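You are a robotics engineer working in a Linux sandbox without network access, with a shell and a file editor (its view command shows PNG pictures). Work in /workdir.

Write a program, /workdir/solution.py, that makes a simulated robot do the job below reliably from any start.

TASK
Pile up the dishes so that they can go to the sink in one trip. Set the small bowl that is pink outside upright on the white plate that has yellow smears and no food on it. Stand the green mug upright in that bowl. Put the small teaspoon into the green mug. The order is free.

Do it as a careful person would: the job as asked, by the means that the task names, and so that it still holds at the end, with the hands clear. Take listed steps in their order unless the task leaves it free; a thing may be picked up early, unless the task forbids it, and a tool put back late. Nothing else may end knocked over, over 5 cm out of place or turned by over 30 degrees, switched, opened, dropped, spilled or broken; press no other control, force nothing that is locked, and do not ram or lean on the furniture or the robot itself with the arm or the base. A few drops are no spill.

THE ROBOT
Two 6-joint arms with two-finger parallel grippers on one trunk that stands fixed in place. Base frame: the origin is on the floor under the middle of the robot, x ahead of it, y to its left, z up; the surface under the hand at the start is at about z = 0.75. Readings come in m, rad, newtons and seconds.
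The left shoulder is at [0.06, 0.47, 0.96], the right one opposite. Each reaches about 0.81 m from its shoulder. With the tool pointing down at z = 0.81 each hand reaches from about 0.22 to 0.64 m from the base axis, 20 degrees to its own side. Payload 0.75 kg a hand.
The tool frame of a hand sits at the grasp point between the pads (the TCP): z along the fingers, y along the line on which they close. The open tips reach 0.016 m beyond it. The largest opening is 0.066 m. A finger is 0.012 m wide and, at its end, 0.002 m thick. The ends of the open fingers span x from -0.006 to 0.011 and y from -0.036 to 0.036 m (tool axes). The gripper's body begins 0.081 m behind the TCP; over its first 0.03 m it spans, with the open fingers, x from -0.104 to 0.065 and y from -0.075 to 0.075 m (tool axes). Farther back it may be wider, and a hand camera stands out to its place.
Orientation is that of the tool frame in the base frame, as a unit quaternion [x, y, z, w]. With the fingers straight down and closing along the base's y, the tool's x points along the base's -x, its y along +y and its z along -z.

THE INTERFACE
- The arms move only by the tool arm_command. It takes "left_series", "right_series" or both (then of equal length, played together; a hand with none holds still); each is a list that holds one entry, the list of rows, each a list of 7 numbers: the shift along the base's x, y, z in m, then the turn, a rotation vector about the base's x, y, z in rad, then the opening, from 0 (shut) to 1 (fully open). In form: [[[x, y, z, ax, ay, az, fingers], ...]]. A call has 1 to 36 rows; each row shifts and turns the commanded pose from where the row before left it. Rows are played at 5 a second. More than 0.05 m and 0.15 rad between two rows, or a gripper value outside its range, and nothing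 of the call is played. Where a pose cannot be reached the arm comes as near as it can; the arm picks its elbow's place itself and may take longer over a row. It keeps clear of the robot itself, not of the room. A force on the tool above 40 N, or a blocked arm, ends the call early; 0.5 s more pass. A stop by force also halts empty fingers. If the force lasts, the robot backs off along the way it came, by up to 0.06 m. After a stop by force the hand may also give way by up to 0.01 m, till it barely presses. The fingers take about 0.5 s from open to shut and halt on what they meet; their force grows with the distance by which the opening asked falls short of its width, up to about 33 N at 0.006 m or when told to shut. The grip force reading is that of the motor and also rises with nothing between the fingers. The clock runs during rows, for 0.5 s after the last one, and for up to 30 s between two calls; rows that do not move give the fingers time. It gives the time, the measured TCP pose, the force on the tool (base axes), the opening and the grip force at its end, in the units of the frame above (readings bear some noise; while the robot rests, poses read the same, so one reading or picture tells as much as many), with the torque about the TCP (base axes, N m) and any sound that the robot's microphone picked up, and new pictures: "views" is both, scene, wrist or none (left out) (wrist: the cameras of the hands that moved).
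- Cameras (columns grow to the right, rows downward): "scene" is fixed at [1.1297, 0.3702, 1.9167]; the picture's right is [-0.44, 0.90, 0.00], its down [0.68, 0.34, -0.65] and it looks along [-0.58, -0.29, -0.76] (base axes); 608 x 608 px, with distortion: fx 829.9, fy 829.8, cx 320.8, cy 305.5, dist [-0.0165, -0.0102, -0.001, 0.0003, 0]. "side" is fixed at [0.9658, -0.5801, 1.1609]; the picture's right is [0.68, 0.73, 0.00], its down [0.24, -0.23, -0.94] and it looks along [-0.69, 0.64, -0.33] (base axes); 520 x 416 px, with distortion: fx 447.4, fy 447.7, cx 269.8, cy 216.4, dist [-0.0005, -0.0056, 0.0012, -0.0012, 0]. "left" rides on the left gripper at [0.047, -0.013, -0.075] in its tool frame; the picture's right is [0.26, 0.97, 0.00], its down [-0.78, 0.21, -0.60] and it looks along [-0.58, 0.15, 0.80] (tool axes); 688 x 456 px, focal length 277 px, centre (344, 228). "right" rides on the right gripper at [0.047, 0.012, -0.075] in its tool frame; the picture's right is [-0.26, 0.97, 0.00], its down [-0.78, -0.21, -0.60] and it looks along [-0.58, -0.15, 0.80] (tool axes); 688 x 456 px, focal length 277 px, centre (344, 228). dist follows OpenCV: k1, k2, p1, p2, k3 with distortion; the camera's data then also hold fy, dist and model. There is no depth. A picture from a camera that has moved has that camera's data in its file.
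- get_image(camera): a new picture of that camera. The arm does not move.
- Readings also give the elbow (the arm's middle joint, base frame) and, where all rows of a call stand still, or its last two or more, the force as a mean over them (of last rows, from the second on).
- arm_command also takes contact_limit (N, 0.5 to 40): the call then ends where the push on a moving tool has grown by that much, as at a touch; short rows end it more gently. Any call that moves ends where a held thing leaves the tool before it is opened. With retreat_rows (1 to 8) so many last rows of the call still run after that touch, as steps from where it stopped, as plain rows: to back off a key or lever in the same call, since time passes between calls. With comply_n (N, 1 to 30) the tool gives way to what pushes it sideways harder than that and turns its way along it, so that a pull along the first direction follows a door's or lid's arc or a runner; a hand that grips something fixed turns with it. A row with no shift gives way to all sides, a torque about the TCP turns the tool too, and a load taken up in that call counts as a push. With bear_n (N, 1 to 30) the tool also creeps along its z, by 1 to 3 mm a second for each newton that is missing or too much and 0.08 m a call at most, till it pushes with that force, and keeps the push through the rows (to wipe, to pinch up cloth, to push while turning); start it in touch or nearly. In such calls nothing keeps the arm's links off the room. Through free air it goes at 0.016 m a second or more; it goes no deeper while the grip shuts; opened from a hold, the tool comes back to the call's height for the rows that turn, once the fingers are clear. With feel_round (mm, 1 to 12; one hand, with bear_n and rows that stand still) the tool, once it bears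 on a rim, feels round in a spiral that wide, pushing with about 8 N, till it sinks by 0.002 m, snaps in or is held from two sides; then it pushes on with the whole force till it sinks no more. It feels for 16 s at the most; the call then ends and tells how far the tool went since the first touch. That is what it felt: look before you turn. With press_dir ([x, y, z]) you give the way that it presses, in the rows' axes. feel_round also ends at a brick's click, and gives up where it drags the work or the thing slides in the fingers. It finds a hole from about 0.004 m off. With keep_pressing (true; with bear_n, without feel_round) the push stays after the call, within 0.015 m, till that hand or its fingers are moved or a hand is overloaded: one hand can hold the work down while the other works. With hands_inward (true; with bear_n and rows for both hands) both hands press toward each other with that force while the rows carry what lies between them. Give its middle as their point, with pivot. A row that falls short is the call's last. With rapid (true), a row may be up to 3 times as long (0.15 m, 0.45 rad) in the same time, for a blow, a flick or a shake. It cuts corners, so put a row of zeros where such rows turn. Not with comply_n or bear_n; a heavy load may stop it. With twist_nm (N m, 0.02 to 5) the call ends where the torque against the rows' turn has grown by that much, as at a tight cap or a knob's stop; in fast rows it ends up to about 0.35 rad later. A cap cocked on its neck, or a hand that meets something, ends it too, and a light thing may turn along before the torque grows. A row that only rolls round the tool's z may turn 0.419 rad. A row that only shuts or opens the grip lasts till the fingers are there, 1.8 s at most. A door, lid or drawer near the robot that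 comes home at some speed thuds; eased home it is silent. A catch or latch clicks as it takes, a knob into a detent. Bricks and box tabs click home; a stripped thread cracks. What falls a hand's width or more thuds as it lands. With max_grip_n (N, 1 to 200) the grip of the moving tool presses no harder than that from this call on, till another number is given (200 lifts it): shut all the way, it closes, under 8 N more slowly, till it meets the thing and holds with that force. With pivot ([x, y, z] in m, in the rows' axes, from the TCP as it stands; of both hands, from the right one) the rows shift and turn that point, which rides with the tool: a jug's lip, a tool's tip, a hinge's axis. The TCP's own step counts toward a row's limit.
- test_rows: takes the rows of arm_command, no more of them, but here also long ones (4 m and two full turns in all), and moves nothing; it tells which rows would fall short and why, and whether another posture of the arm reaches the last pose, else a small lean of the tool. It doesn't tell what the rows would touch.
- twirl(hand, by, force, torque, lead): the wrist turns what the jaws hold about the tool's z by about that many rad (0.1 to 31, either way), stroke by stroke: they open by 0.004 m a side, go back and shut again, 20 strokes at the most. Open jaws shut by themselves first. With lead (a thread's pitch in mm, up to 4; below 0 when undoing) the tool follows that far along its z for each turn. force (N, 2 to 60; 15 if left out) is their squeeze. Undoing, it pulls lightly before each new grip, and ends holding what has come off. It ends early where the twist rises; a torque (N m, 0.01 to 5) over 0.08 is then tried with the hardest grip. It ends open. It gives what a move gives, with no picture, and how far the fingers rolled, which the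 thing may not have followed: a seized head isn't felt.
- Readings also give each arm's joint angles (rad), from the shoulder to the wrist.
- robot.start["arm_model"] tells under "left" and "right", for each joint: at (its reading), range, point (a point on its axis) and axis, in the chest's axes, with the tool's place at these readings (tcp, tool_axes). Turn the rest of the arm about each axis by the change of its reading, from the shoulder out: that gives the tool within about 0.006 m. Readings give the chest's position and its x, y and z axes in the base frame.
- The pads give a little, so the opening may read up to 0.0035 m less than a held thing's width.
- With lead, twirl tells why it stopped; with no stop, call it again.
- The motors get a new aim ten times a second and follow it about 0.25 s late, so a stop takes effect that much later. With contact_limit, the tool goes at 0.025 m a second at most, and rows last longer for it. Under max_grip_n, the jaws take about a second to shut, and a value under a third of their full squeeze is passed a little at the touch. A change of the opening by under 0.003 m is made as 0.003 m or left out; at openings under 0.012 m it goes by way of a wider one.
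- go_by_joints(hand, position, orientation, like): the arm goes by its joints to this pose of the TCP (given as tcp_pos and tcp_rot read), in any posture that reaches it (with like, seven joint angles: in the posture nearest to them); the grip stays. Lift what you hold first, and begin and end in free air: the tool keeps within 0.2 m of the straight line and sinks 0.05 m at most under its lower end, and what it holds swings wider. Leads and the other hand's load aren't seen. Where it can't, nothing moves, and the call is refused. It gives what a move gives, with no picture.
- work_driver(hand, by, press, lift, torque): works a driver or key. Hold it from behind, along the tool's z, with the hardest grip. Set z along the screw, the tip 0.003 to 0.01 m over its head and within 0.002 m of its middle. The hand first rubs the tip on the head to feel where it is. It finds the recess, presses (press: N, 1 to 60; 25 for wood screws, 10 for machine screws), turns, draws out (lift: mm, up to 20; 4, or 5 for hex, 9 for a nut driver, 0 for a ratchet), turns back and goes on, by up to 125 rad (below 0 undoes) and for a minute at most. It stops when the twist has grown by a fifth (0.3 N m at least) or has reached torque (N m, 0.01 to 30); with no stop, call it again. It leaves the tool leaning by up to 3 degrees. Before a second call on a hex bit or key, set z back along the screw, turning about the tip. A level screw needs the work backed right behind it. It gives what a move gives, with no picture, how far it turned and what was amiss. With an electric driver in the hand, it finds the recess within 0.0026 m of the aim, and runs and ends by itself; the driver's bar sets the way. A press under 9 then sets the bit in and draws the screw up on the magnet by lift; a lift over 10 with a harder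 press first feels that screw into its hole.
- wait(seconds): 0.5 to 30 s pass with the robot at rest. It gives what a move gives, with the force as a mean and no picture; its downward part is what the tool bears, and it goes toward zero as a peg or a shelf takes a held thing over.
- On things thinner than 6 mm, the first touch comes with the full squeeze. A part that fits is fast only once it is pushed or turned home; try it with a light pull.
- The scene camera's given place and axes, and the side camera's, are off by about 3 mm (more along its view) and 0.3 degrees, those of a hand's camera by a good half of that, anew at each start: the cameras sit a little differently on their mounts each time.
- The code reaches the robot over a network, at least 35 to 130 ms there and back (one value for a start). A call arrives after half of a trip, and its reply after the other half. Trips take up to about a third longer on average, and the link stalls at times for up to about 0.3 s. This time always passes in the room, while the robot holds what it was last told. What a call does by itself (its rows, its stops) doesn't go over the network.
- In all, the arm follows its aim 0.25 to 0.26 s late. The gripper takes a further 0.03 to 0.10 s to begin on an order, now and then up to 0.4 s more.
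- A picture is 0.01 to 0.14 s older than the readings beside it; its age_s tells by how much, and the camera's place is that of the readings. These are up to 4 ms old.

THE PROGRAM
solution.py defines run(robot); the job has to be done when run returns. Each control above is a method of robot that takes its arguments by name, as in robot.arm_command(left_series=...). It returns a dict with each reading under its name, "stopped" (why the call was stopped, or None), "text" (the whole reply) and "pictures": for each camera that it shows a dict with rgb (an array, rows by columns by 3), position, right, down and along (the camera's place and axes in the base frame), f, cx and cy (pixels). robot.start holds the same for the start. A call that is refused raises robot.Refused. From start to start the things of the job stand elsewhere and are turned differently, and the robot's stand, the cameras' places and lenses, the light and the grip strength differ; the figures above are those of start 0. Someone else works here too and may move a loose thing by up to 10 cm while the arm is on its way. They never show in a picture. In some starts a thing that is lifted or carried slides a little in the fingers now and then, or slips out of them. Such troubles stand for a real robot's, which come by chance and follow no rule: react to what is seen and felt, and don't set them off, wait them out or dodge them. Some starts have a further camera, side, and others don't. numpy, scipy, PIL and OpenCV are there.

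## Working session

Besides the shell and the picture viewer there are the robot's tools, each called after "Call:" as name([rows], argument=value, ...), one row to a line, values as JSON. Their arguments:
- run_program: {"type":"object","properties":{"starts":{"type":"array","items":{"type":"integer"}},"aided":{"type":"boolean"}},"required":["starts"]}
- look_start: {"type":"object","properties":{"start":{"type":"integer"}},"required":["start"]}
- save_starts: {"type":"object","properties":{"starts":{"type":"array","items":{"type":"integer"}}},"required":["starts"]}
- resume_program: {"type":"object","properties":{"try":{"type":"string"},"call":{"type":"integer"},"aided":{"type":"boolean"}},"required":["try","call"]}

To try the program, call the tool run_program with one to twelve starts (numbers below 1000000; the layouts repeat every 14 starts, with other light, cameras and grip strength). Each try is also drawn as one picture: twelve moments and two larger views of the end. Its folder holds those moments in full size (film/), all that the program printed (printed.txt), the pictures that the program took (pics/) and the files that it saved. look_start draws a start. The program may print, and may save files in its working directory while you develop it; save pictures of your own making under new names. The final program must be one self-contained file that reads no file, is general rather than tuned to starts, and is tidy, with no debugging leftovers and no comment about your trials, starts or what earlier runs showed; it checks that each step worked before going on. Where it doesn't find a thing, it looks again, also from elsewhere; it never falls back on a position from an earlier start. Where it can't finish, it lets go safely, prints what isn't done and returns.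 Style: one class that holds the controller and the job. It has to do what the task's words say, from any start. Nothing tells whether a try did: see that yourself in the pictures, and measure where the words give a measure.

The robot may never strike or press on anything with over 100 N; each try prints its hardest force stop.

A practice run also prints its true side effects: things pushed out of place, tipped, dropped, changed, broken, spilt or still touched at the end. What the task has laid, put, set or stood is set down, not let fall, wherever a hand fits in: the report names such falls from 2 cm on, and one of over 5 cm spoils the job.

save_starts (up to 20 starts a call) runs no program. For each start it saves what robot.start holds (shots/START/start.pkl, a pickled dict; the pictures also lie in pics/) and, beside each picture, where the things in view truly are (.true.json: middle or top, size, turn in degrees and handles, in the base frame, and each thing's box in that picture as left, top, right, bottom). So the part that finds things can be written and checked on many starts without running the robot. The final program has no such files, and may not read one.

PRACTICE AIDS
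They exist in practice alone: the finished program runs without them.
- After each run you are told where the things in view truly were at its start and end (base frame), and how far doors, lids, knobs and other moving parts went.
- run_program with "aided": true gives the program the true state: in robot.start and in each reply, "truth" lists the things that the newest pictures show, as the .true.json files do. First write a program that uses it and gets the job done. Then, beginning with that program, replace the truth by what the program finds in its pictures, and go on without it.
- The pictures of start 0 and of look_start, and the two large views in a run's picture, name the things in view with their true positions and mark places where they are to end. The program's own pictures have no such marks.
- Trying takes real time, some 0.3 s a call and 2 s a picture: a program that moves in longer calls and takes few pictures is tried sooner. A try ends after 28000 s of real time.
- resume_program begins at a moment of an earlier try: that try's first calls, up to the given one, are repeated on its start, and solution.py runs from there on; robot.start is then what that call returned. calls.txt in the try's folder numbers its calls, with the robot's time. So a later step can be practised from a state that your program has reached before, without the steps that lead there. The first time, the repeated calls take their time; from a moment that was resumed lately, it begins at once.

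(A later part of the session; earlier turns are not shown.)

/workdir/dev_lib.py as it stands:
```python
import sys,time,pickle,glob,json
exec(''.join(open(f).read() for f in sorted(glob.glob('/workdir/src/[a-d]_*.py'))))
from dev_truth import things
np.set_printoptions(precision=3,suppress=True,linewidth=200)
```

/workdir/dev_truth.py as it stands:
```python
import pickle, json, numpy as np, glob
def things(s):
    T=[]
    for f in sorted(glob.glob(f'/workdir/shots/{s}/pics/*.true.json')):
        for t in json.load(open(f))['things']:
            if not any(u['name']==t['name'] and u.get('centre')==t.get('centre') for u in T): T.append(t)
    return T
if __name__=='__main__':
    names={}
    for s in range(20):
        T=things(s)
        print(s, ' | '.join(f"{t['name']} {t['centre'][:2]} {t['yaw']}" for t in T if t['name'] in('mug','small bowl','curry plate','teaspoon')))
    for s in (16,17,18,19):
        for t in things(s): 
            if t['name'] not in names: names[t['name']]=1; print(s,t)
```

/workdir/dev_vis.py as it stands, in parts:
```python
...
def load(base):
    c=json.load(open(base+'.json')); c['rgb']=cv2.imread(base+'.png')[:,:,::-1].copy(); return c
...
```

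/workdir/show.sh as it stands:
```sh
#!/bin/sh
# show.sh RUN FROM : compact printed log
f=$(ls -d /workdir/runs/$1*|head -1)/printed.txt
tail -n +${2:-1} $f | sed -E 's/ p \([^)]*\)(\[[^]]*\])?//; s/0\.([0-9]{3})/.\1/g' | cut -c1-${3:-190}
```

```bash
cd /workdir; ./show.sh 010_start0 1 170 | head -42; echo; ./show.sh 010_start4 1 170 | grep -v '^  ' | head -70
```

```text
3 8s SURVEY m (.514 .017 .750 t0)[4 4 0 T0] b (.430 .227 .750 t0)[3 3 -0 T0] s (.650 -.100 .750 t0)[6 7 0 T0]
PLAN bowl left 0.03 direct tilt 18 18
6 14s look l S:bmp W:bmp e[0, 6, -4] r[-1.4, 0.5, 1.7] g.0499 b (.430 .228 .750 t0)[3 4 0 T0]
9 16s look l S:bmp W:bmp e[0, 6, -4] r[-1.4, 0.5, 1.7] g.0499 b (.429 .229 .750 t0)[2 5 0 T0]
13 20s look l S:bmp W:bp e[1, 7, -4] r[-1.3, 0.3, 2.0] g.0499 b (.429 .228 .750 t0)[2 4 0 T0]
17 25s look l S:bmp W:bm e[0, 7, -4] r[-1.5, 0.4, 1.8] g.0094 b* (.426 .233 .775 t4)[-0 5 -2 T1]
21 32s look l S:bmp W:bp e[0, 7, -4] r[-1.5, 0.4, 1.8] g.0094 b* (.296 -.042 .801 t1)[1 8 -1 T2]
24 34s look l S:bmp W:bp e[0, 7, -4] r[-1.5, 0.4, 1.8] g.0094 b* (.296 -.042 .777 t1)[1 8 -2 T3]
28 land [11.1  6.8  2.6 -0.5]
32 50s SURVEY m (.514 .017 .750 t0)[4 4 0 T0] b (.299 -.048 .755 t0)[3 4 -0 T0] s (.649 -.101 .750 t0)[5 6 0 T0]
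PLAN mug left 1.46 direct tilt 30 30
35 55s look l S:mp W:m e[5, 3, -8] r[-0.6, 0.1, 2.0] g.0425 m (.514 .017 .750 t0)[4 4 0 T0]
39 58s look l S:mp W:m e[5, 3, -7] r[-0.6, 0.4, 2.0] g.0425 m (.514 .017 .750 t0)[4 4 0 T0]
44 64s look l S:mp W:m e[4, 4, -6] r[-0.8, 0.9, 2.0] g.0425 m (.513 .015 .750 t0)[2 2 0 T0]
49 69s look l S:mp W:m e[4, 4, -6] r[-0.9, 1.0, 2.0] g.0047 m* (.510 .015 .783 t1)[2 1 -1 T2]
53 75s look l S:bmp W:m e[2, 4, -5] r[-1.1, 1.8, 2.0] g.0047 m* (.303 -.051 .843 t1)[-1 1 -0 T1]
57 79s look l S:bmp W:bm e[3, 5, -4] r[-0.7, 2.0, 1.7] g.0047 m* (.305 -.050 .795 t1)[-1 2 0 T3]
62 land [11.   6.9  2.7  2.1  1.6]
66 96s SURVEY m (.305 -.053 .773 t1)[-2 4 -1 T3] b (.299 -.050 .755 t0)[2 4 -0 T0] s (.649 -.101 .750 t0)[5 6 0 T0]
PLAN spoon right 5.79 relay tilt 29 29
69 105s look r S:bmp W: e[0, 0, 0] r[0.0, 0.0, 0.0] g.0402 s (.649 -.101 .750 t0)[5 6 0 T0]
Trouble: the spoon is not where it was
74 116s SURVEY m (.305 -.054 .773 t1)[-2 4 -1 T3] b (.300 -.051 .755 t0)[3 3 -0 T0] s (.650 -.100 .750 t0)[6 7 0 T0]
PLAN spoon right 5.90 relay tilt 29 29
77 126s look r S:bmp W: e[0, 0, 0] r[0.0, 0.0, 0.0] g.0402 s (.650 -.100 .750 t0)[6 7 0 T0]
Trouble: the spoon is not where it was
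82 136s SURVEY m (.303 -.054 .773 t2)[-4 3 -1 T3] b (.299 -.051 .755 t0)[2 3 -0 T0] s (.650 -.100 .750 t0)[6 7 0 T0]
PLAN spoon right 5.90 relay tilt 29 29
85 146s look r S:bmp W: e[0, 0, 0] r[0.0, 0.0, 0.0] g.0402 s (.650 -.100 .750 t0)[6 7 0 T0]
Trouble: the spoon is not where it was
90 156s SURVEY m (.303 -.054 .773 t2)[-4 4 -1 T3] b (.299 -.050 .755 t0)[2 4 -0 T0] s (.650 -.100 .750 t0)[6 7 0 T0]
PLAN spoon right 5.82 relay tilt 29 29
93 166s look r S:bmp W: e[0, 0, 0] r[0.0, 0.0, 0.0] g.0402 s (.650 -.100 .750 t0)[6 7 0 T0]
Trouble: the spoon is not where it was
98 177s SURVEY m (.304 -.054 .773 t2)[-3 4 -1 T3] b (.299 -.051 .755 t0)[2 3 -0 T0] s (.649 -.101 .750 t0)[5 6 0 T0]
PLAN spoon right 5.78 relay tilt 29 29
101 186s look r S:bmp W: e[0, 0, 0] r[0.0, 0.0, 0.0] g.0402 s (.649 -.101 .750 t0)[5 6 0 T0]
Trouble: the spoon is not where it was
106 196s SURVEY m (.304 -.053 .773 t2)[-3 4 -1 T3] b (.299 -.051 .755 t0)[2 3 -0 T0] s (.650 -.100 .750 t0)[6 7 0 T0]
PLAN spoon right 5.86 relay tilt 29 29
109 206s look r S:bmp W: e[0, 0, 0] r[0.0, 0.0, 0.0] g.0402 s (.650 -.100 .750 t0)[6 7 0 T0]
Trouble: the spoon is not where it was

3 8s SURVEY m (.585 .133 .750 t0)[-4 2 0 T0] b (.405 .223 .750 t0)[-7 5 0 T0] s (.539 -.085 .750 t0)[-2 2 0 T0]
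PLAN bowl left 0.01 direct tilt 18 18
6 13s look l S:bmp W:b e[4, -18, -7] r[-0.4, -1.0, 0.7] g.0500 b (.392 .250 .750 t0)[5 -21 0 T0]
PLAN bowl left 0.01 direct tilt 18 18
9 15s look l S:bmp W: e[4, -18, -7] r[-0.4, -1.0, 0.7] g.0500 b (.367 .303 .750 t0)[-8 7 0 T0]
PLAN bowl left 0.02 direct tilt 18 18
12 20s look l S:bmp W:bmp e[-9, 0, -3] r[-0.4, -1.9, -2.6] g.0500 b (.367 .302 .750 t0)[-8 6 0 T0]
16 23s look l S:bmp W:bmp e[-9, 1, -3] r[-0.6, -1.8, -2.8] g.0500 b (.367 .303 .750 t0)[-8 7 0 T0]
20 27s look l S:bmp W:bp e[-10, 0, -5] r[-0.7, -1.7, -3.0] g.0500 b (.367 .303 .750 t0)[-8 7 0 T0]
24 31s look l S:bmp W:b e[-9, 1, -4] r[-0.8, -2.1, -2.9] g.0101 b* (.361 .306 .778 t5)[-10 5 -2 T1]
27 38s look l S:bmp W:bp e[-12, -3, -7] r[-1.1, -3.9, -3.4] g.0099 b* (.346 -.028 .803 t4)[-9 3 -1 T3]
33 43s look l S:bmp W:bp e[-11, -3, -7] r[-1.6, -3.9, -3.3] g.0099 b* (.348 -.024 .775 t1)[-7 2 -1 T1]
38 land [11.   6.7  2.3  0.5]
42 58s SURVEY m (.585 .133 .750 t0)[-6 2 0 T0] b (.344 -.023 .755 t0)[-7 3 0 T0] s (.538 -.085 .750 t0)[-3 2 0 T0]
PLAN mug left 1.45 direct tilt 30 30
45 64s look l S:bmp W:m e[-5, -5, -9] r[-0.6, -4.6, -1.7] g.0420 m (.584 .133 .750 t0)[-5 2 0 T0]
48 65s look l S:bmp W:m e[-4, -6, -8] r[-0.2, -4.5, -1.7] g.0420 m (.584 .133 .750 t0)[-5 2 0 T0]
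53 71s look l S:bmp W:m e[-3, -6, -5] r[0.1, -3.6, -1.5] g.0420 m (.584 .134 .750 t0)[-5 3 0 T0]
58 76s look l S:bmp W:m e[-3, -6, -4] r[0.5, -3.6, -1.7] g.0048 m* (.580 .135 .788 t3)[-4 2 -1 T4]
61 81s look l S:bmp W:bm e[-10, -9, -2] r[0.3, -1.6, -1.3] g.0048 m* (.340 -.025 .847 t2)[-7 1 2 T3]
66 85s look l S:bmp W:bm e[-10, -9, -3] r[0.2, -2.0, -1.5] g.0048 m* (.344 -.016 .843 t1)[-9 1 2 T1]
69 88s look l S:bmp W:bm e[-12, -8, -3] r[0.5, -1.6, -1.6] g.0048 m* (.343 -.016 .793 t1)[-10 0 1 T1]
74 land [10.6  7.9  3.9  2.6  1.9]
78 102s SURVEY m (.344 -.017 .773 t1)[-13 2 -0 T3] b (.344 -.025 .755 t0)[-8 2 0 T0] s (.538 -.085 .750 t0)[-3 2 0 T0]
PLAN spoon right 3.83 relay tilt 9 9
81 110s look r S:p W: e[0, 0, 0] r[0.0, 0.0, 0.0] g.0399 s (.538 -.085 .750 t0)[-3 2 0 T0]
85 113s look r S:mp W: e[0, 0, 0] r[0.0, 0.0, 0.0] g.0399 s (.550 -.078 .750 t0)[9 9 0 T0]
PLAN spoon right 3.60 relay tilt 18 18
88 118s look r S:mp W: e[0, 0, 0] r[0.0, 0.0, 0.0] g.0399 s (.557 -.077 .750 t0)[16 10 0 T0]
92 121s look r S:mp W: e[0, 0, 0] r[0.0, 0.0, 0.0] g.0399 s (.567 -.076 .750 t0)[26 11 0 T0]
Trouble: the spoon is not where it was
97 131s SURVEY m (.345 -.017 .773 t1)[-13 2 -0 T3] b (.344 -.025 .755 t0)[-8 2 0 T0] s (.537 -.085 .750 t0)[-4 2 0 T0]
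PLAN spoon right 3.80 relay tilt 9 9
100 140s look r S:p W: e[0, 0, 0] r[0.0, 0.0, 0.0] g.0399 s (.537 -.085 .750 t0)[-4 2 0 T0]
106 145s look r S:mp W: e[0, 0, 0] r[0.0, 0.0, 0.0] g.0399 s (.550 -.078 .750 t0)[9 9 0 T0]
112 150s look r S:bmp W: e[0, 0, 0] r[0.0, 0.0, 0.0] g.0399 s (.556 -.078 .750 t0)[15 9 0 T0]
PLAN spoon right 3.76 relay tilt 18 18
113 STOPPED stopped in row 3 (right hand): the force on the tool passed its limit at 40 N (the readings are from after the stop); the commanded pose is now the measured o
Trouble: the right arm was stopped: stopped in row 3 (right hand): the force on the tool passed its limit at 40 N (the readings are from after the stop); the commanded po
116 STOPPED stopped in row 6 (right hand): the force on the tool passed its limit at 40 N (the readings are from after the stop); the commanded pose is now the measured o
Trouble: the right arm was stopped: stopped in row 6 (right hand): the force on the tool passed its limit at 40 N (the readings are from after the stop); the commanded po
119 STOPPED stopped in row 5 (right hand): the force on the tool passed its limit at 40 N (the readings are from after the stop); the commanded pose is now the measured o
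Trouble: the right arm was stopped: stopped in row 5 (right hand): the force on the tool passed its limit at 40 N (the readings are from after the stop); the commanded po
123 169s SURVEY m (.345 -.018 .773 t1)[-12 2 -0 T3] b (.344 -.025 .755 t0)[-8 2 0 T0] s (.539 -.085 .750 t0)[-2 2 0 T0]
PLAN spoon right 3.83 relay tilt 9 9
126 177s look r S:p W: e[0, 0, 0] r[0.0, 0.0, 0.0] g.0399 s (.539 -.085 .750 t0)[-2 2 0 T0]
130 180s look r S:p W: e[0, 0, 0] r[0.0, 0.0, 0.0] g.0399 s (.548 -.078 .750 t0)[7 9 0 T0]
Trouble: the right arm cannot go straight there
133 STOPPED stopped in row 5 (right hand): the force on the tool passed its limit at 40 N (the readings are from after the stop); the commanded pose is now the measured o
Trouble: the right arm was stopped: stopped in row 5 (right hand): the force on the tool passed its limit at 40 N (the readings are from after the stop); the commanded po
136 STOPPED stopped in row 6 (right hand): the force on the tool passed its limit at 40 N (the readings are from after the stop); the commanded pose is now the measured o
Trouble: the right arm was stopped: stopped in row 6 (right hand): the force on the tool passed its limit at 40 N (the readings are from after the stop); the commanded po
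140 195s SURVEY m (.345 -.017 .773 t1)[-12 2 -0 T3] b (.344 -.025 .755 t0)[-8 2 0 T0] s (.539 -.085 .750 t0)[-2 2 0 T0]
PLAN spoon right 3.82 relay tilt 9 9
143 204s look r S:p W: e[0, 0, 0] r[0.0, 0.0, 0.0] g.0399 s (.539 -.085 .750 t0)[-2 2 0 T0]
145 STOPPED stopped in row 2 (right hand): the force on the tool passed its limit at 40 N (the readings are from after the stop); the commanded pose is now the measured o
Trouble: the right arm was stopped: stopped in row 2 (right hand): the force on the tool passed its limit at 40 N (the readings are from after the stop); the commanded po
148 STOPPED stopped in row 6 (right hand): the force on the tool passed its limit at 40 N (the readings are from after the stop); the commanded pose is now the measured o
RuntimeError: the right arm was stopped: stopped in row 6 (right hand): the force on the tool passed its limit at 40 N (the readings are from after the stop); the command

END calls 148 clock 211.3 cpu 32
```

```bash
cd /workdir; python dev_view.py 010_start0 69 77 && cp viz/a.png viz/a0.png; python dev_view.py 010_start4 81 85 88 92 106 112; python - <<'E'
import cv2, numpy as np
a=cv2.imread('/workdir/viz/a0.png'); b=cv2.imread('/workdir/viz/a.png'); cv2.imwrite('/workdir/viz/a.png',np.vstack([a,b]))
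E
grep -n "^11[2-9]" runs/010_start4/calls.txt | cut -c1-200
```

```text
112:112 150.4 s get_image
113:113 153.9 s arm_command
114:114 154.9 s arm_command
115:115 155.9 s arm_command
116:116 157.5 s arm_command
117:117 158.5 s arm_command
118:118 159.5 s arm_command
119:119 161.0 s arm_command
```

View /workdir/viz/a.png

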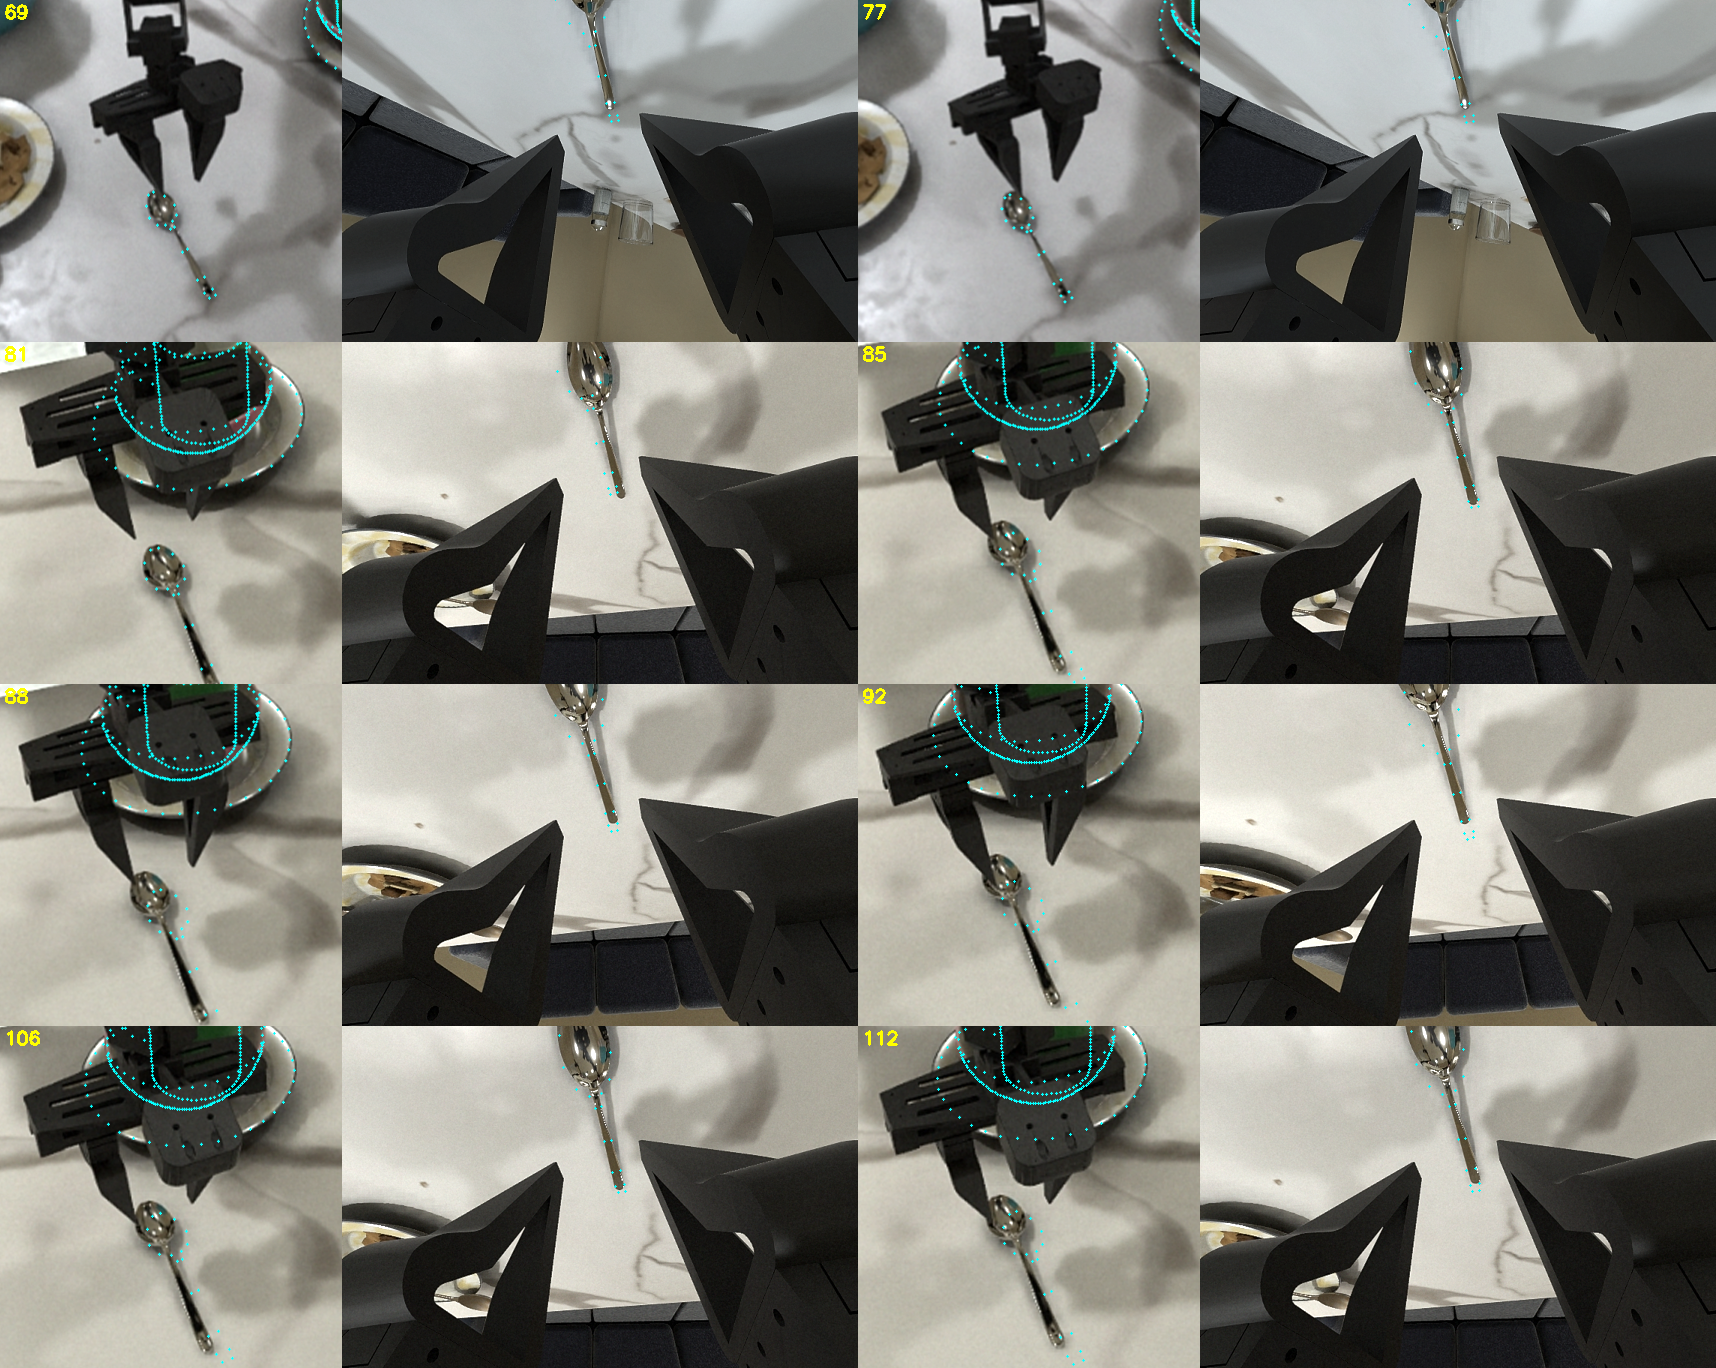

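```bash
cd /workdir; cat > dev_log.py <<'E'
from dev_lib import *
R=glob.glob(f'/workdir/runs/{sys.argv[1]}*')[0]; log,snaps=pickle.load(open(R+'/log.pkl','rb'))
a,b=int(sys.argv[2]),int(sys.argv[3])
for n,name,kw,rep in log:
    if a<=n<=b and name!='get_image' and 'clock' in rep:
        h='left' if 'left_series' in kw else 'right'
        q=np.array(rep[h+'_joint angles'])[[0,1,3,4,5,6]]
        rows=np.array(kw[h+'_series'][0]) if h+'_series' in kw else np.zeros((1,7))
        print(n,h[0],len(rows),'d',np.round(rows[:,:3].sum(0)*1000).astype(int),'q',np.round(q,2),'p',np.round(rep[h+'_tcp_pos'],3),'F',np.round(rep[h+'_contact_force']).astype(int),'g%.4f'%rep[h+'_finger_gap'],(rep['stopped'] or '')[:18])
E
python dev_log.py 010_start4 79 148
```

```text
79 r 25 d [ 280  389 -237] q [ 0.72  0.97  0.7  -0.09  1.34  0.64] p [ 0.527 -0.084  0.854] F [-20 -18   0] g0.0399 
82 r 4 d [ 12   0 -16] q [ 0.71  1.05  0.61 -0.09  1.36  0.62] p [ 0.536 -0.083  0.836] F [-28 -23  -1] g0.0399 
83 r 2 d [-3  6  1] q [ 0.72  1.07  0.57 -0.09  1.39  0.62] p [ 0.535 -0.078  0.837] F [-27 -24  -1] g0.0399 
86 r 4 d [ 1  1 32] q [ 0.75  0.91  0.87 -0.21  1.13  0.72] p [ 0.534 -0.078  0.845] F [27 23 -3] g0.0399 
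89 r 3 d [ 11  -4 -28] q [ 0.73  0.92  0.86 -0.2   1.1   0.69] p [ 0.545 -0.081  0.84 ] F [-22 -18   2] g0.0399 
90 r 2 d [-4  5 -6] q [ 0.74  0.94  0.84 -0.2   1.11  0.67] p [ 0.542 -0.076  0.836] F [-23 -21   1] g0.0399 
93 r 2 d [0 0 0] q [ 0.74  0.94  0.84 -0.2   1.11  0.67] p [ 0.543 -0.076  0.835] F [-20 -19   0] g0.0399 
94 r 2 d [0 0 0] q [ 0.74  0.94  0.84 -0.2   1.11  0.67] p [ 0.543 -0.075  0.835] F [-18 -18   1] g0.0399 
95 r 8 d [ 1  0 72] q [ 0.74  0.91  0.76 -0.19  1.23  0.65] p [ 0.541 -0.077  0.878] F [ -3  -2 -10] g0.0399 
96 r 25 d [-296 -398  191] q [-0.02 -0.54  1.92  0.01  1.75 -0.01] p [ 0.254 -0.472  1.105] F [12  0  7] g0.0399 
98 r 25 d [ 275  389 -246] q [ 0.73  0.94  0.74 -0.1   1.32  0.65] p [ 0.525 -0.084  0.859] F [1 0 5] g0.0399 
101 r 5 d [ 13   1 -21] q [ 0.72  1.06  0.6  -0.09  1.37  0.62] p [ 0.533 -0.082  0.832] F [-28 -23   0] g0.0399 
102 r 2 d [ 6  6 29] q [ 0.72  1.06  0.57 -0.09  1.37  0.61] p [ 0.538 -0.077  0.843] F [11 10 -1] g0.0399 
103 r 2 d [-4 -3 -9] q [ 0.72  1.06  0.6  -0.09  1.36  0.61] p [ 0.534 -0.081  0.829] F [28 23 -3] g0.0399 
104 r 2 d [ 3  0 11] q [ 0.71  1.06  0.6  -0.09  1.37  0.61] p [ 0.535 -0.082  0.834] F [-4 -2 -8] g0.0399 
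107 r 4 d [  5   0 -19] q [ 0.71  1.11  0.46 -0.1   1.43  0.64] p [ 0.544 -0.078  0.843] F [-26 -23   0] g0.0399 
108 r 2 d [-4  0 -9] q [ 0.71  1.12  0.51 -0.09  1.41  0.64] p [ 0.539 -0.081  0.822] F [22 17  0] g0.0399 
109 r 3 d [ 7  4 42] q [ 0.71  1.09  0.47 -0.09  1.44  0.64] p [ 0.543 -0.078  0.853] F [-6 -7 -8] g0.0399 
110 r 3 d [ -4  -4 -43] q [ 0.71  1.12  0.46 -0.09  1.44  0.63] p [ 0.543 -0.079  0.835] F [1 1 3] g0.0399 
113 r 5 d [-3  7 37] q [ 0.72  1.09  0.53 -0.12  1.39  0.65] p [ 0.541 -0.077  0.834] F [-26 -22  -1] g0.0399 stopped in row 3 (
114 r 2 d [0 0 0] q [ 0.72  1.1   0.52 -0.12  1.39  0.65] p [ 0.541 -0.077  0.834] F [-26 -22   0] g0.0399 
115 r 2 d [0 0 0] q [ 0.72  1.1   0.52 -0.12  1.39  0.65] p [ 0.542 -0.077  0.834] F [-24 -21   0] g0.0399 
116 r 27 d [-298 -398  237] q [ 0.72  1.07  0.52 -0.11  1.39  0.65] p [ 0.543 -0.075  0.851] F [-14 -14   0] g0.0399 stopped in row 6 (
117 r 2 d [0 0 0] q [ 0.72  1.07  0.52 -0.11  1.39  0.65] p [ 0.543 -0.075  0.85 ] F [9 8 6] g0.0399 
118 r 2 d [0 0 0] q [ 0.72  1.07  0.52 -0.11  1.39  0.65] p [ 0.543 -0.075  0.849] F [8 7 4] g0.0399 
119 r 27 d [-300 -396  223] q [ 0.72  1.05  0.54 -0.11  1.38  0.65] p [ 0.543 -0.075  0.856] F [-19 -16   1] g0.0399 stopped in row 5 (
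120 r 2 d [0 0 0] q [ 0.72  1.05  0.54 -0.11  1.38  0.65] p [ 0.543 -0.075  0.856] F [-11 -10   1] g0.0399 
121 r 2 d [0 0 0] q [ 0.72  1.05  0.54 -0.11  1.38  0.65] p [ 0.543 -0.075  0.856] F [ -9 -10   2] g0.0399 
122 r 26 d [-300 -396  215] q [ 0.02 -0.55  2.02 -0.02  1.7   0.02] p [ 0.248 -0.469  1.078] F [12  2  7] g0.0399 
124 r 25 d [ 282  386 -219] q [ 0.73  0.95  0.74 -0.1   1.32  0.65] p [ 0.524 -0.084  0.853] F [-15 -13   2] g0.0399 
127 r 5 d [ 12   0 -15] q [ 0.71  1.04  0.62 -0.08  1.36  0.61] p [ 0.535 -0.084  0.837] F [-27 -23   0] g0.0399 
128 r 2 d [-3  7  0] q [ 0.72  1.05  0.6  -0.09  1.36  0.61] p [ 0.534 -0.078  0.837] F [-27 -24   0] g0.0399 
131 r 2 d [0 0 0] q [ 0.72  1.05  0.6  -0.09  1.37  0.61] p [ 0.534 -0.078  0.838] F [-24 -22  -1] g0.0399 
132 r 2 d [0 0 0] q [ 0.72  1.05  0.6  -0.09  1.37  0.61] p [ 0.534 -0.078  0.838] F [-22 -21   0] g0.0399 
133 r 27 d [-288 -395  254] q [ 0.72  1.03  0.55 -0.1   1.4   0.62] p [ 0.539 -0.074  0.866] F [-27 -23  -2] g0.0399 stopped in row 5 (
134 r 2 d [0 0 0] q [ 0.72  1.03  0.55 -0.1   1.4   0.62] p [ 0.539 -0.073  0.867] F [-26 -24  -2] g0.0399 
135 r 2 d [0 0 0] q [ 0.72  1.03  0.55 -0.1   1.4   0.62] p [ 0.54  -0.073  0.867] F [-24 -20  -2] g0.0399 
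136 r 26 d [-296 -396  205] q [ 0.72  0.98  0.6  -0.09  1.37  0.61] p [ 0.54  -0.077  0.879] F [-25 -22  -2] g0.0399 stopped in row 6 (
137 r 2 d [0 0 0] q [ 0.72  0.98  0.6  -0.09  1.37  0.61] p [ 0.539 -0.076  0.878] F [-24 -21  -2] g0.0399 
138 r 2 d [0 0 0] q [ 0.72  0.99  0.6  -0.09  1.37  0.61] p [ 0.539 -0.075  0.878] F [-23 -21  -2] g0.0399 
139 r 25 d [-296 -394  195] q [ 0.03 -0.54  2.   -0.01  1.7   0.03] p [ 0.251 -0.466  1.08 ] F [12  1  7] g0.0399 
141 r 25 d [ 279  384 -221] q [ 0.73  0.94  0.75 -0.1   1.31  0.66] p [ 0.524 -0.084  0.858] F [5 4 6] g0.0399 
144 r 6 d [ 13   1 -21] q [ 0.71  1.07  0.58 -0.09  1.38  0.61] p [ 0.535 -0.082  0.832] F [-28 -24  -1] g0.0399 
145 r 2 d [ 3  3 25] q [ 0.71  1.07  0.58 -0.09  1.38  0.6 ] p [ 0.535 -0.081  0.832] F [13 11  2] g0.0399 stopped in row 2 (
146 r 2 d [0 0 0] q [ 0.71  1.07  0.58 -0.09  1.38  0.6 ] p [ 0.535 -0.081  0.832] F [12 10  2] g0.0399 
147 r 2 d [0 0 0] q [ 0.71  1.07  0.58 -0.09  1.38  0.6 ] p [ 0.535 -0.081  0.832] F [10  9  1] g0.0399 
148 r 27 d [-294 -391  239] q [ 0.71  1.    0.61 -0.09  1.36  0.6 ] p [ 0.539 -0.079  0.867] F [-26 -24  -3] g0.0399 stopped in row 6 (
```

```bash
cd /workdir; ./show.sh 010_start8 1 170 | head -24; ./show.sh 010_start2 1 170 | head -26
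```

```text
3 8s SURVEY m (.664 -.080 .750 t0)[1 7 0 T0] b (.279 .154 .750 t0)[1 8 -0 T0] s (.623 -.359 .750 t0)[2 7 0 T0]
PLAN bowl right 0.12 direct tilt 18 18
6 16s look r S:bmp W:b e[0, 6, -8] r[-1.2, -1.9, -0.1] g.0500 b (.279 .154 .750 t0)[1 8 0 T0]
10 19s look r S:bmp W:b e[-2, 6, -8] r[-1.4, -2.2, 0.3] g.0500 b (.280 .154 .750 t0)[2 8 0 T0]
15 24s look r S:bmp W:b e[-3, 6, -7] r[-1.6, -2.9, 0.1] g.0500 b (.279 .154 .750 t0)[1 8 0 T0]
19 28s look r S:mp W:b e[-3, 6, -7] r[-1.6, -2.9, 0.1] g.0038 b* (.276 .147 .770 t6)[2 3 7 T2]
22 36s look r S:bmp W:bp e[-6, 5, -11] r[-1.6, -1.9, 0.3] g.0029 b* (.338 -.213 .800 t1)[2 4 -1 T4]
26 38s look r S:bmp W:p e[-6, 5, -11] r[-1.6, -1.8, 0.3] g.0029 b* (.341 -.216 .776 t2)[1 5 -2 T3]
30 land [11.3  7.3  3.1 -1.4]
34 50s SURVEY m (.664 -.080 .750 t0)[1 7 0 T0] b (.340 -.212 .755 t0)[1 7 -0 T0] s (.623 -.360 .750 t0)[2 6 0 T0]
PLAN mug right 4.61 direct tilt 50 50
37 58s look r S:bmp W:m e[2, 11, -10] r[-0.8, -0.7, 3.4] g.0419 m (.664 -.080 .750 t0)[1 7 0 T0]
41 61s look r S:bmp W:m e[2, 12, -9] r[-1.4, -0.6, 3.9] g.0419 m (.664 -.080 .750 t0)[1 7 0 T0]
48 68s look r S:bmp W:m e[0, 14, -5] r[-1.3, 0.8, 1.8] g.0420 m (.664 -.080 .750 t0)[2 7 -1 T0]
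51 STOPPED stopped in row 4 (right hand): the held thing left the tool; the commanded pose is now the measured one
Trouble: the right arm was stopped: stopped in row 4 (right hand): the held thing left the tool; the commanded pose is now the measured one
57 86s SURVEY m (.653 -.061 .750 t0)[1 6 0 T0] b (.340 -.212 .755 t0)[1 7 -0 T0] s (.621 -.360 .750 t0)[-0 6 0 T0]
PLAN mug right 3.30 direct tilt 40 40
60 92s look r S:bmp W:m e[2, 16, -6] r[-1.7, 0.4, 0.4] g.0420 m (.680 .009 .750 t0)[-1 8 0 T0]
Trouble: no hand can bring the mug to the bowl
65 104s SURVEY m (.680 .009 .750 t0)[1 7 0 T0] b (.340 -.212 .755 t0)[1 7 -0 T0] s (.624 -.360 .750 t0)[3 6 0 T0]
Trouble: no hand can bring the mug to the bowl
66 104s SURVEY m (.680 .009 .750 t0)[1 7 0 T0] b (.340 -.212 .755 t0)[1 7 -0 T0] s (.624 -.360 .750 t0)[3 6 0 T0]
Trouble: no hand can bring the mug to the bowl
3 8s SURVEY m (.476 .041 .750 t0)[9 4 0 T0] b (.357 .040 .750 t0)[7 3 -0 T0] s (.627 -.107 .750 t0)[10 4 0 T0]
PLAN bowl right 0.03 direct tilt 18 18
6 16s look r S:bmp W:bm e[9, 11, -1] r[-1.2, -2.7, 5.6] g.0500 b (.358 .040 .750 t0)[8 3 0 T0]
9 18s look r S:bmp W:bm e[9, 11, -4] r[-0.8, -3.2, 5.4] g.0500 b (.358 .040 .750 t0)[8 3 0 T0]
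13 22s look r S:bmp W:b e[8, 11, -5] r[-0.4, -3.1, 5.5] g.0500 b (.357 .040 .750 t0)[7 3 0 T0]
18 27s look r S:bmp W:b e[8, 11, -5] r[-0.5, -3.3, 5.4] g.0092 b* (.357 .032 .786 t1)[5 2 -2 T2]
23 35s look r S:bmp W:bp e[10, 13, -7] r[-0.8, -3.5, 5.7] g.0092 b* (.309 -.196 .800 t1)[6 5 -3 T1]
26 37s look r S:bmp W:bp e[10, 13, -7] r[-0.7, -3.7, 5.9] g.0092 b* (.304 -.197 .777 t0)[6 5 -3 T1]
30 land [10.3  5.9  2.8 -1.2]
34 50s SURVEY m (.476 .042 .750 t0)[9 5 0 T0] b (.308 -.199 .755 t0)[8 4 -0 T0] s (.627 -.107 .750 t0)[10 4 0 T0]
PLAN mug right 1.53 direct tilt 30 30
37 56s look r S:bmp W:m e[12, 15, -12] r[-2.0, -3.2, 5.8] g.0422 m (.476 .041 .750 t0)[9 4 1 T0]
40 58s look r S:bmp W:m e[12, 15, -12] r[-2.1, -3.2, 5.9] g.0422 m (.476 .041 .750 t0)[9 4 1 T0]
45 63s look r S:bmp W:m e[10, 15, -10] r[-3.2, -3.3, 5.1] g.0422 m (.477 .043 .750 t0)[10 6 -1 T0]
50 69s look r S:bmp W:m e[8, 16, -9] r[-3.1, -3.1, 4.0] g.0061 m* (.471 .035 .786 t2)[4 7 -1 T4]
55 78s look r S:bmp W:bm e[9, 11, -7] r[-2.7, -2.6, 3.5] g.0061 m* (.306 -.211 .842 t2)[4 6 3 T1]
58 81s look r S:bmp W:bm e[8, 11, -8] r[-2.5, -2.3, 3.1] g.0061 m* (.306 -.206 .796 t1)[4 5 2 T0]
63 land [10.7  7.8  3.   1.5 -0.1]
67 95s SURVEY m (.308 -.199 .773 t1)[7 6 -0 T5] b (.314 -.191 .755 t0)[9 6 -0 T0] s (.626 -.108 .750 t0)[9 3 0 T0]
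PLAN spoon right 3.77 relay tilt 27 27
70 105s look r S:bp W: e[8, 11, -8] r[-2.5, -2.3, 3.1] g.0401 s (.626 -.108 .750 t0)[9 3 0 T0]
Trouble: the spoon is not where it was
75 115s SURVEY m (.308 -.200 .773 t1)[7 6 -0 T5] b (.313 -.192 .755 t0)[8 5 -0 T0] s (.626 -.108 .750 t0)[9 3 0 T0]
PLAN spoon right 3.77 relay tilt 27 27
78 124s look r S:bp W: e[8, 11, -8] r[-2.5, -2.3, 3.1] g.0401 s (.626 -.108 .750 t0)[9 3 0 T0]
Trouble: the spoon is not where it was
```

```bash
cd /workdir; python dev_log.py 010_start8 4 62; python dev_view.py 010_start8 15 19 22 41 48 60
```

```text
4 r 28 d [  52  548 -206] q [1.09 0.78 0.98 0.23 1.16 0.75] p [0.3   0.075 0.884] F [ -9 -17   0] g0.0500 
7 r 3 d [  6 -10   9] q [1.06 0.78 1.04 0.28 1.12 0.71] p [0.304 0.065 0.871] F [13 24 -1] g0.0500 
8 r 2 d [-7  3  5] q [1.06 0.76 1.05 0.29 1.12 0.7 ] p [0.3   0.067 0.876] F [14 24 -2] g0.0500 
11 r 5 d [  1   9 -46] q [1.07 0.81 1.04 0.3  1.06 0.7 ] p [0.301 0.076 0.854] F [ -5 -12   3] g0.0500 
12 r 2 d [-1 -1 -7] q [1.07 0.82 1.04 0.3  1.06 0.71] p [0.299 0.075 0.846] F [ -8 -17   1] g0.0500 
13 r 7 d [ -1  14 -37] q [1.09 0.92 0.99 0.3  1.02 0.7 ] p [0.297 0.088 0.811] F [-10 -21   3] g0.0500 
16 r 2 d [0 0 0] q [1.09 0.92 0.98 0.3  1.01 0.7 ] p [0.298 0.089 0.81 ] F [1 2 6] g0.0094 
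17 r 7 d [ 1  1 56] q [1.08 0.88 0.96 0.28 1.09 0.73] p [0.298 0.085 0.838] F [ -1   1 -10] g0.0038 
20 r 34 d [  48 -378    5] q [ 0.34  0.1   2.22  0.59  0.8  -0.05] p [ 0.346 -0.286  0.867] F [ 11   6 -10] g0.0029 
23 r 4 d [  1   1 -28] q [ 0.35  0.14  2.23  0.61  0.73 -0.07] p [ 0.348 -0.284  0.85 ] F [3 0 5] g0.0029 
24 r 2 d [ 6 -5 -2] q [ 0.34  0.16  2.22  0.58  0.74 -0.05] p [ 0.35  -0.289  0.846] F [-12  -3  -1] g0.0029 
27 r 3 d [ -4   3 -11] q [ 0.36  0.18  2.22  0.56  0.7  -0.02] p [ 0.351 -0.286  0.838] F [2 0 5] g0.0029 
28 r 2 d [ 0  1 -4] q [ 0.36  0.19  2.22  0.57  0.7  -0.04] p [ 0.351 -0.286  0.834] F [ 3 -1  5] g0.0029 
29 r 2 d [ 0  0 -4] q [ 0.36  0.2   2.22  0.58  0.68 -0.05] p [ 0.351 -0.285  0.83 ] F [2 0 4] g0.0029 
30 r 2 d [ 0  0 -4] q [ 0.36  0.21  2.23  0.59  0.67 -0.07] p [ 0.35  -0.286  0.825] F [2 1 5] g0.0029 
31 r 2 d [0 0 0] q [ 0.36  0.21  2.23  0.6   0.67 -0.07] p [ 0.35  -0.285  0.825] F [0 0 4] g0.0299 
32 r 8 d [  5 -18  56] q [0.31 0.08 2.21 0.5  0.82 0.  ] p [ 0.351 -0.303  0.87 ] F [ -1   2 -10] g0.0299 
33 r 15 d [-107 -168  224] q [-0.01 -0.55  1.94  0.    1.74 -0.01] p [ 0.252 -0.471  1.101] F [ 3  2 -7] g0.0299 
35 r 30 d [ 373  386 -181] q [0.49 0.78 1.08 0.73 0.6  2.23] p [ 0.621 -0.086  0.919] F [ 1 -1  5] g0.0419 
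38 r 5 d [-8 -9 -3] q [0.5  0.76 1.21 0.74 0.47 2.2 ] p [ 0.612 -0.096  0.888] F [21 10 -5] g0.0419 
39 r 3 d [ 3  2 14] q [0.5  0.75 1.21 0.76 0.46 2.19] p [ 0.614 -0.095  0.899] F [15  6 -5] g0.0419 
42 r 6 d [ 16  24 -37] q [0.52 0.86 1.04 0.67 0.49 2.3 ] p [ 0.632 -0.072  0.889] F [-21 -11   1] g0.0419 
43 r 2 d [ 1  0 -6] q [0.52 0.87 1.03 0.69 0.48 2.28] p [ 0.633 -0.07   0.884] F [-7 -5  6] g0.0419 
44 r 8 d [ -3  -2 -47] q [0.53 0.94 1.04 0.78 0.42 2.18] p [ 0.633 -0.07   0.845] F [4 1 7] g0.0419 
45 r 2 d [-1  0 -2] q [0.53 0.94 1.04 0.78 0.42 2.18] p [ 0.633 -0.07   0.844] F [8 4 8] g0.0419 
46 r 2 d [-2  0 -2] q [0.53 0.94 1.05 0.79 0.42 2.17] p [ 0.632 -0.071  0.844] F [13  5  5] g0.0420 
49 r 2 d [0 0 0] q [0.53 0.93 1.05 0.78 0.42 2.18] p [ 0.632 -0.071  0.844] F [6 2 7] g0.0096 
50 r 7 d [ 3  2 63] q [0.53 0.9  1.06 0.7  0.48 2.29] p [ 0.624 -0.073  0.852] F [  3   2 -11] g0.0059 
51 r 4 d [ 8  2 28] q [0.53 0.87 1.02 0.67 0.48 2.31] p [ 0.634 -0.068  0.889] F [-8 -4 -1] g0.0000 stopped in row 4 (
52 r 2 d [0 0 0] q [0.53 0.87 1.02 0.67 0.48 2.31] p [ 0.634 -0.068  0.889] F [-8 -3  0] g0.0000 
53 r 2 d [0 0 0] q [0.53 0.87 1.02 0.68 0.48 2.3 ] p [ 0.634 -0.066  0.89 ] F [2 2 2] g0.0300 
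54 r 8 d [-1 -3 49] q [0.53 0.84 0.97 0.55 0.57 2.44] p [ 0.632 -0.07   0.914] F [-1  0 -8] g0.0300 
55 r 4 d [ 1  3 26] q [0.53 0.81 0.96 0.57 0.58 2.43] p [ 0.633 -0.067  0.94 ] F [ 0  1 -8] g0.0300 
56 r 30 d [-387 -405  127] q [-0.02 -0.52  1.9   0.    1.78 -0.02] p [ 0.253 -0.472  1.108] F [10  2  6] g0.0300 
58 r 24 d [ 359  398 -187] q [0.53 0.83 0.94 0.45 0.78 2.43] p [ 0.608 -0.077  0.912] F [-20 -12   0] g0.0420 
61 r 2 d [0 0 0] q [0.53 0.83 0.94 0.45 0.78 2.43] p [ 0.607 -0.076  0.912] F [-16 -10   2] g0.0420 
62 r 2 d [0 0 0] q [0.53 0.83 0.94 0.45 0.78 2.43] p [ 0.608 -0.076  0.912] F [-15  -9   1] g0.0420 
```

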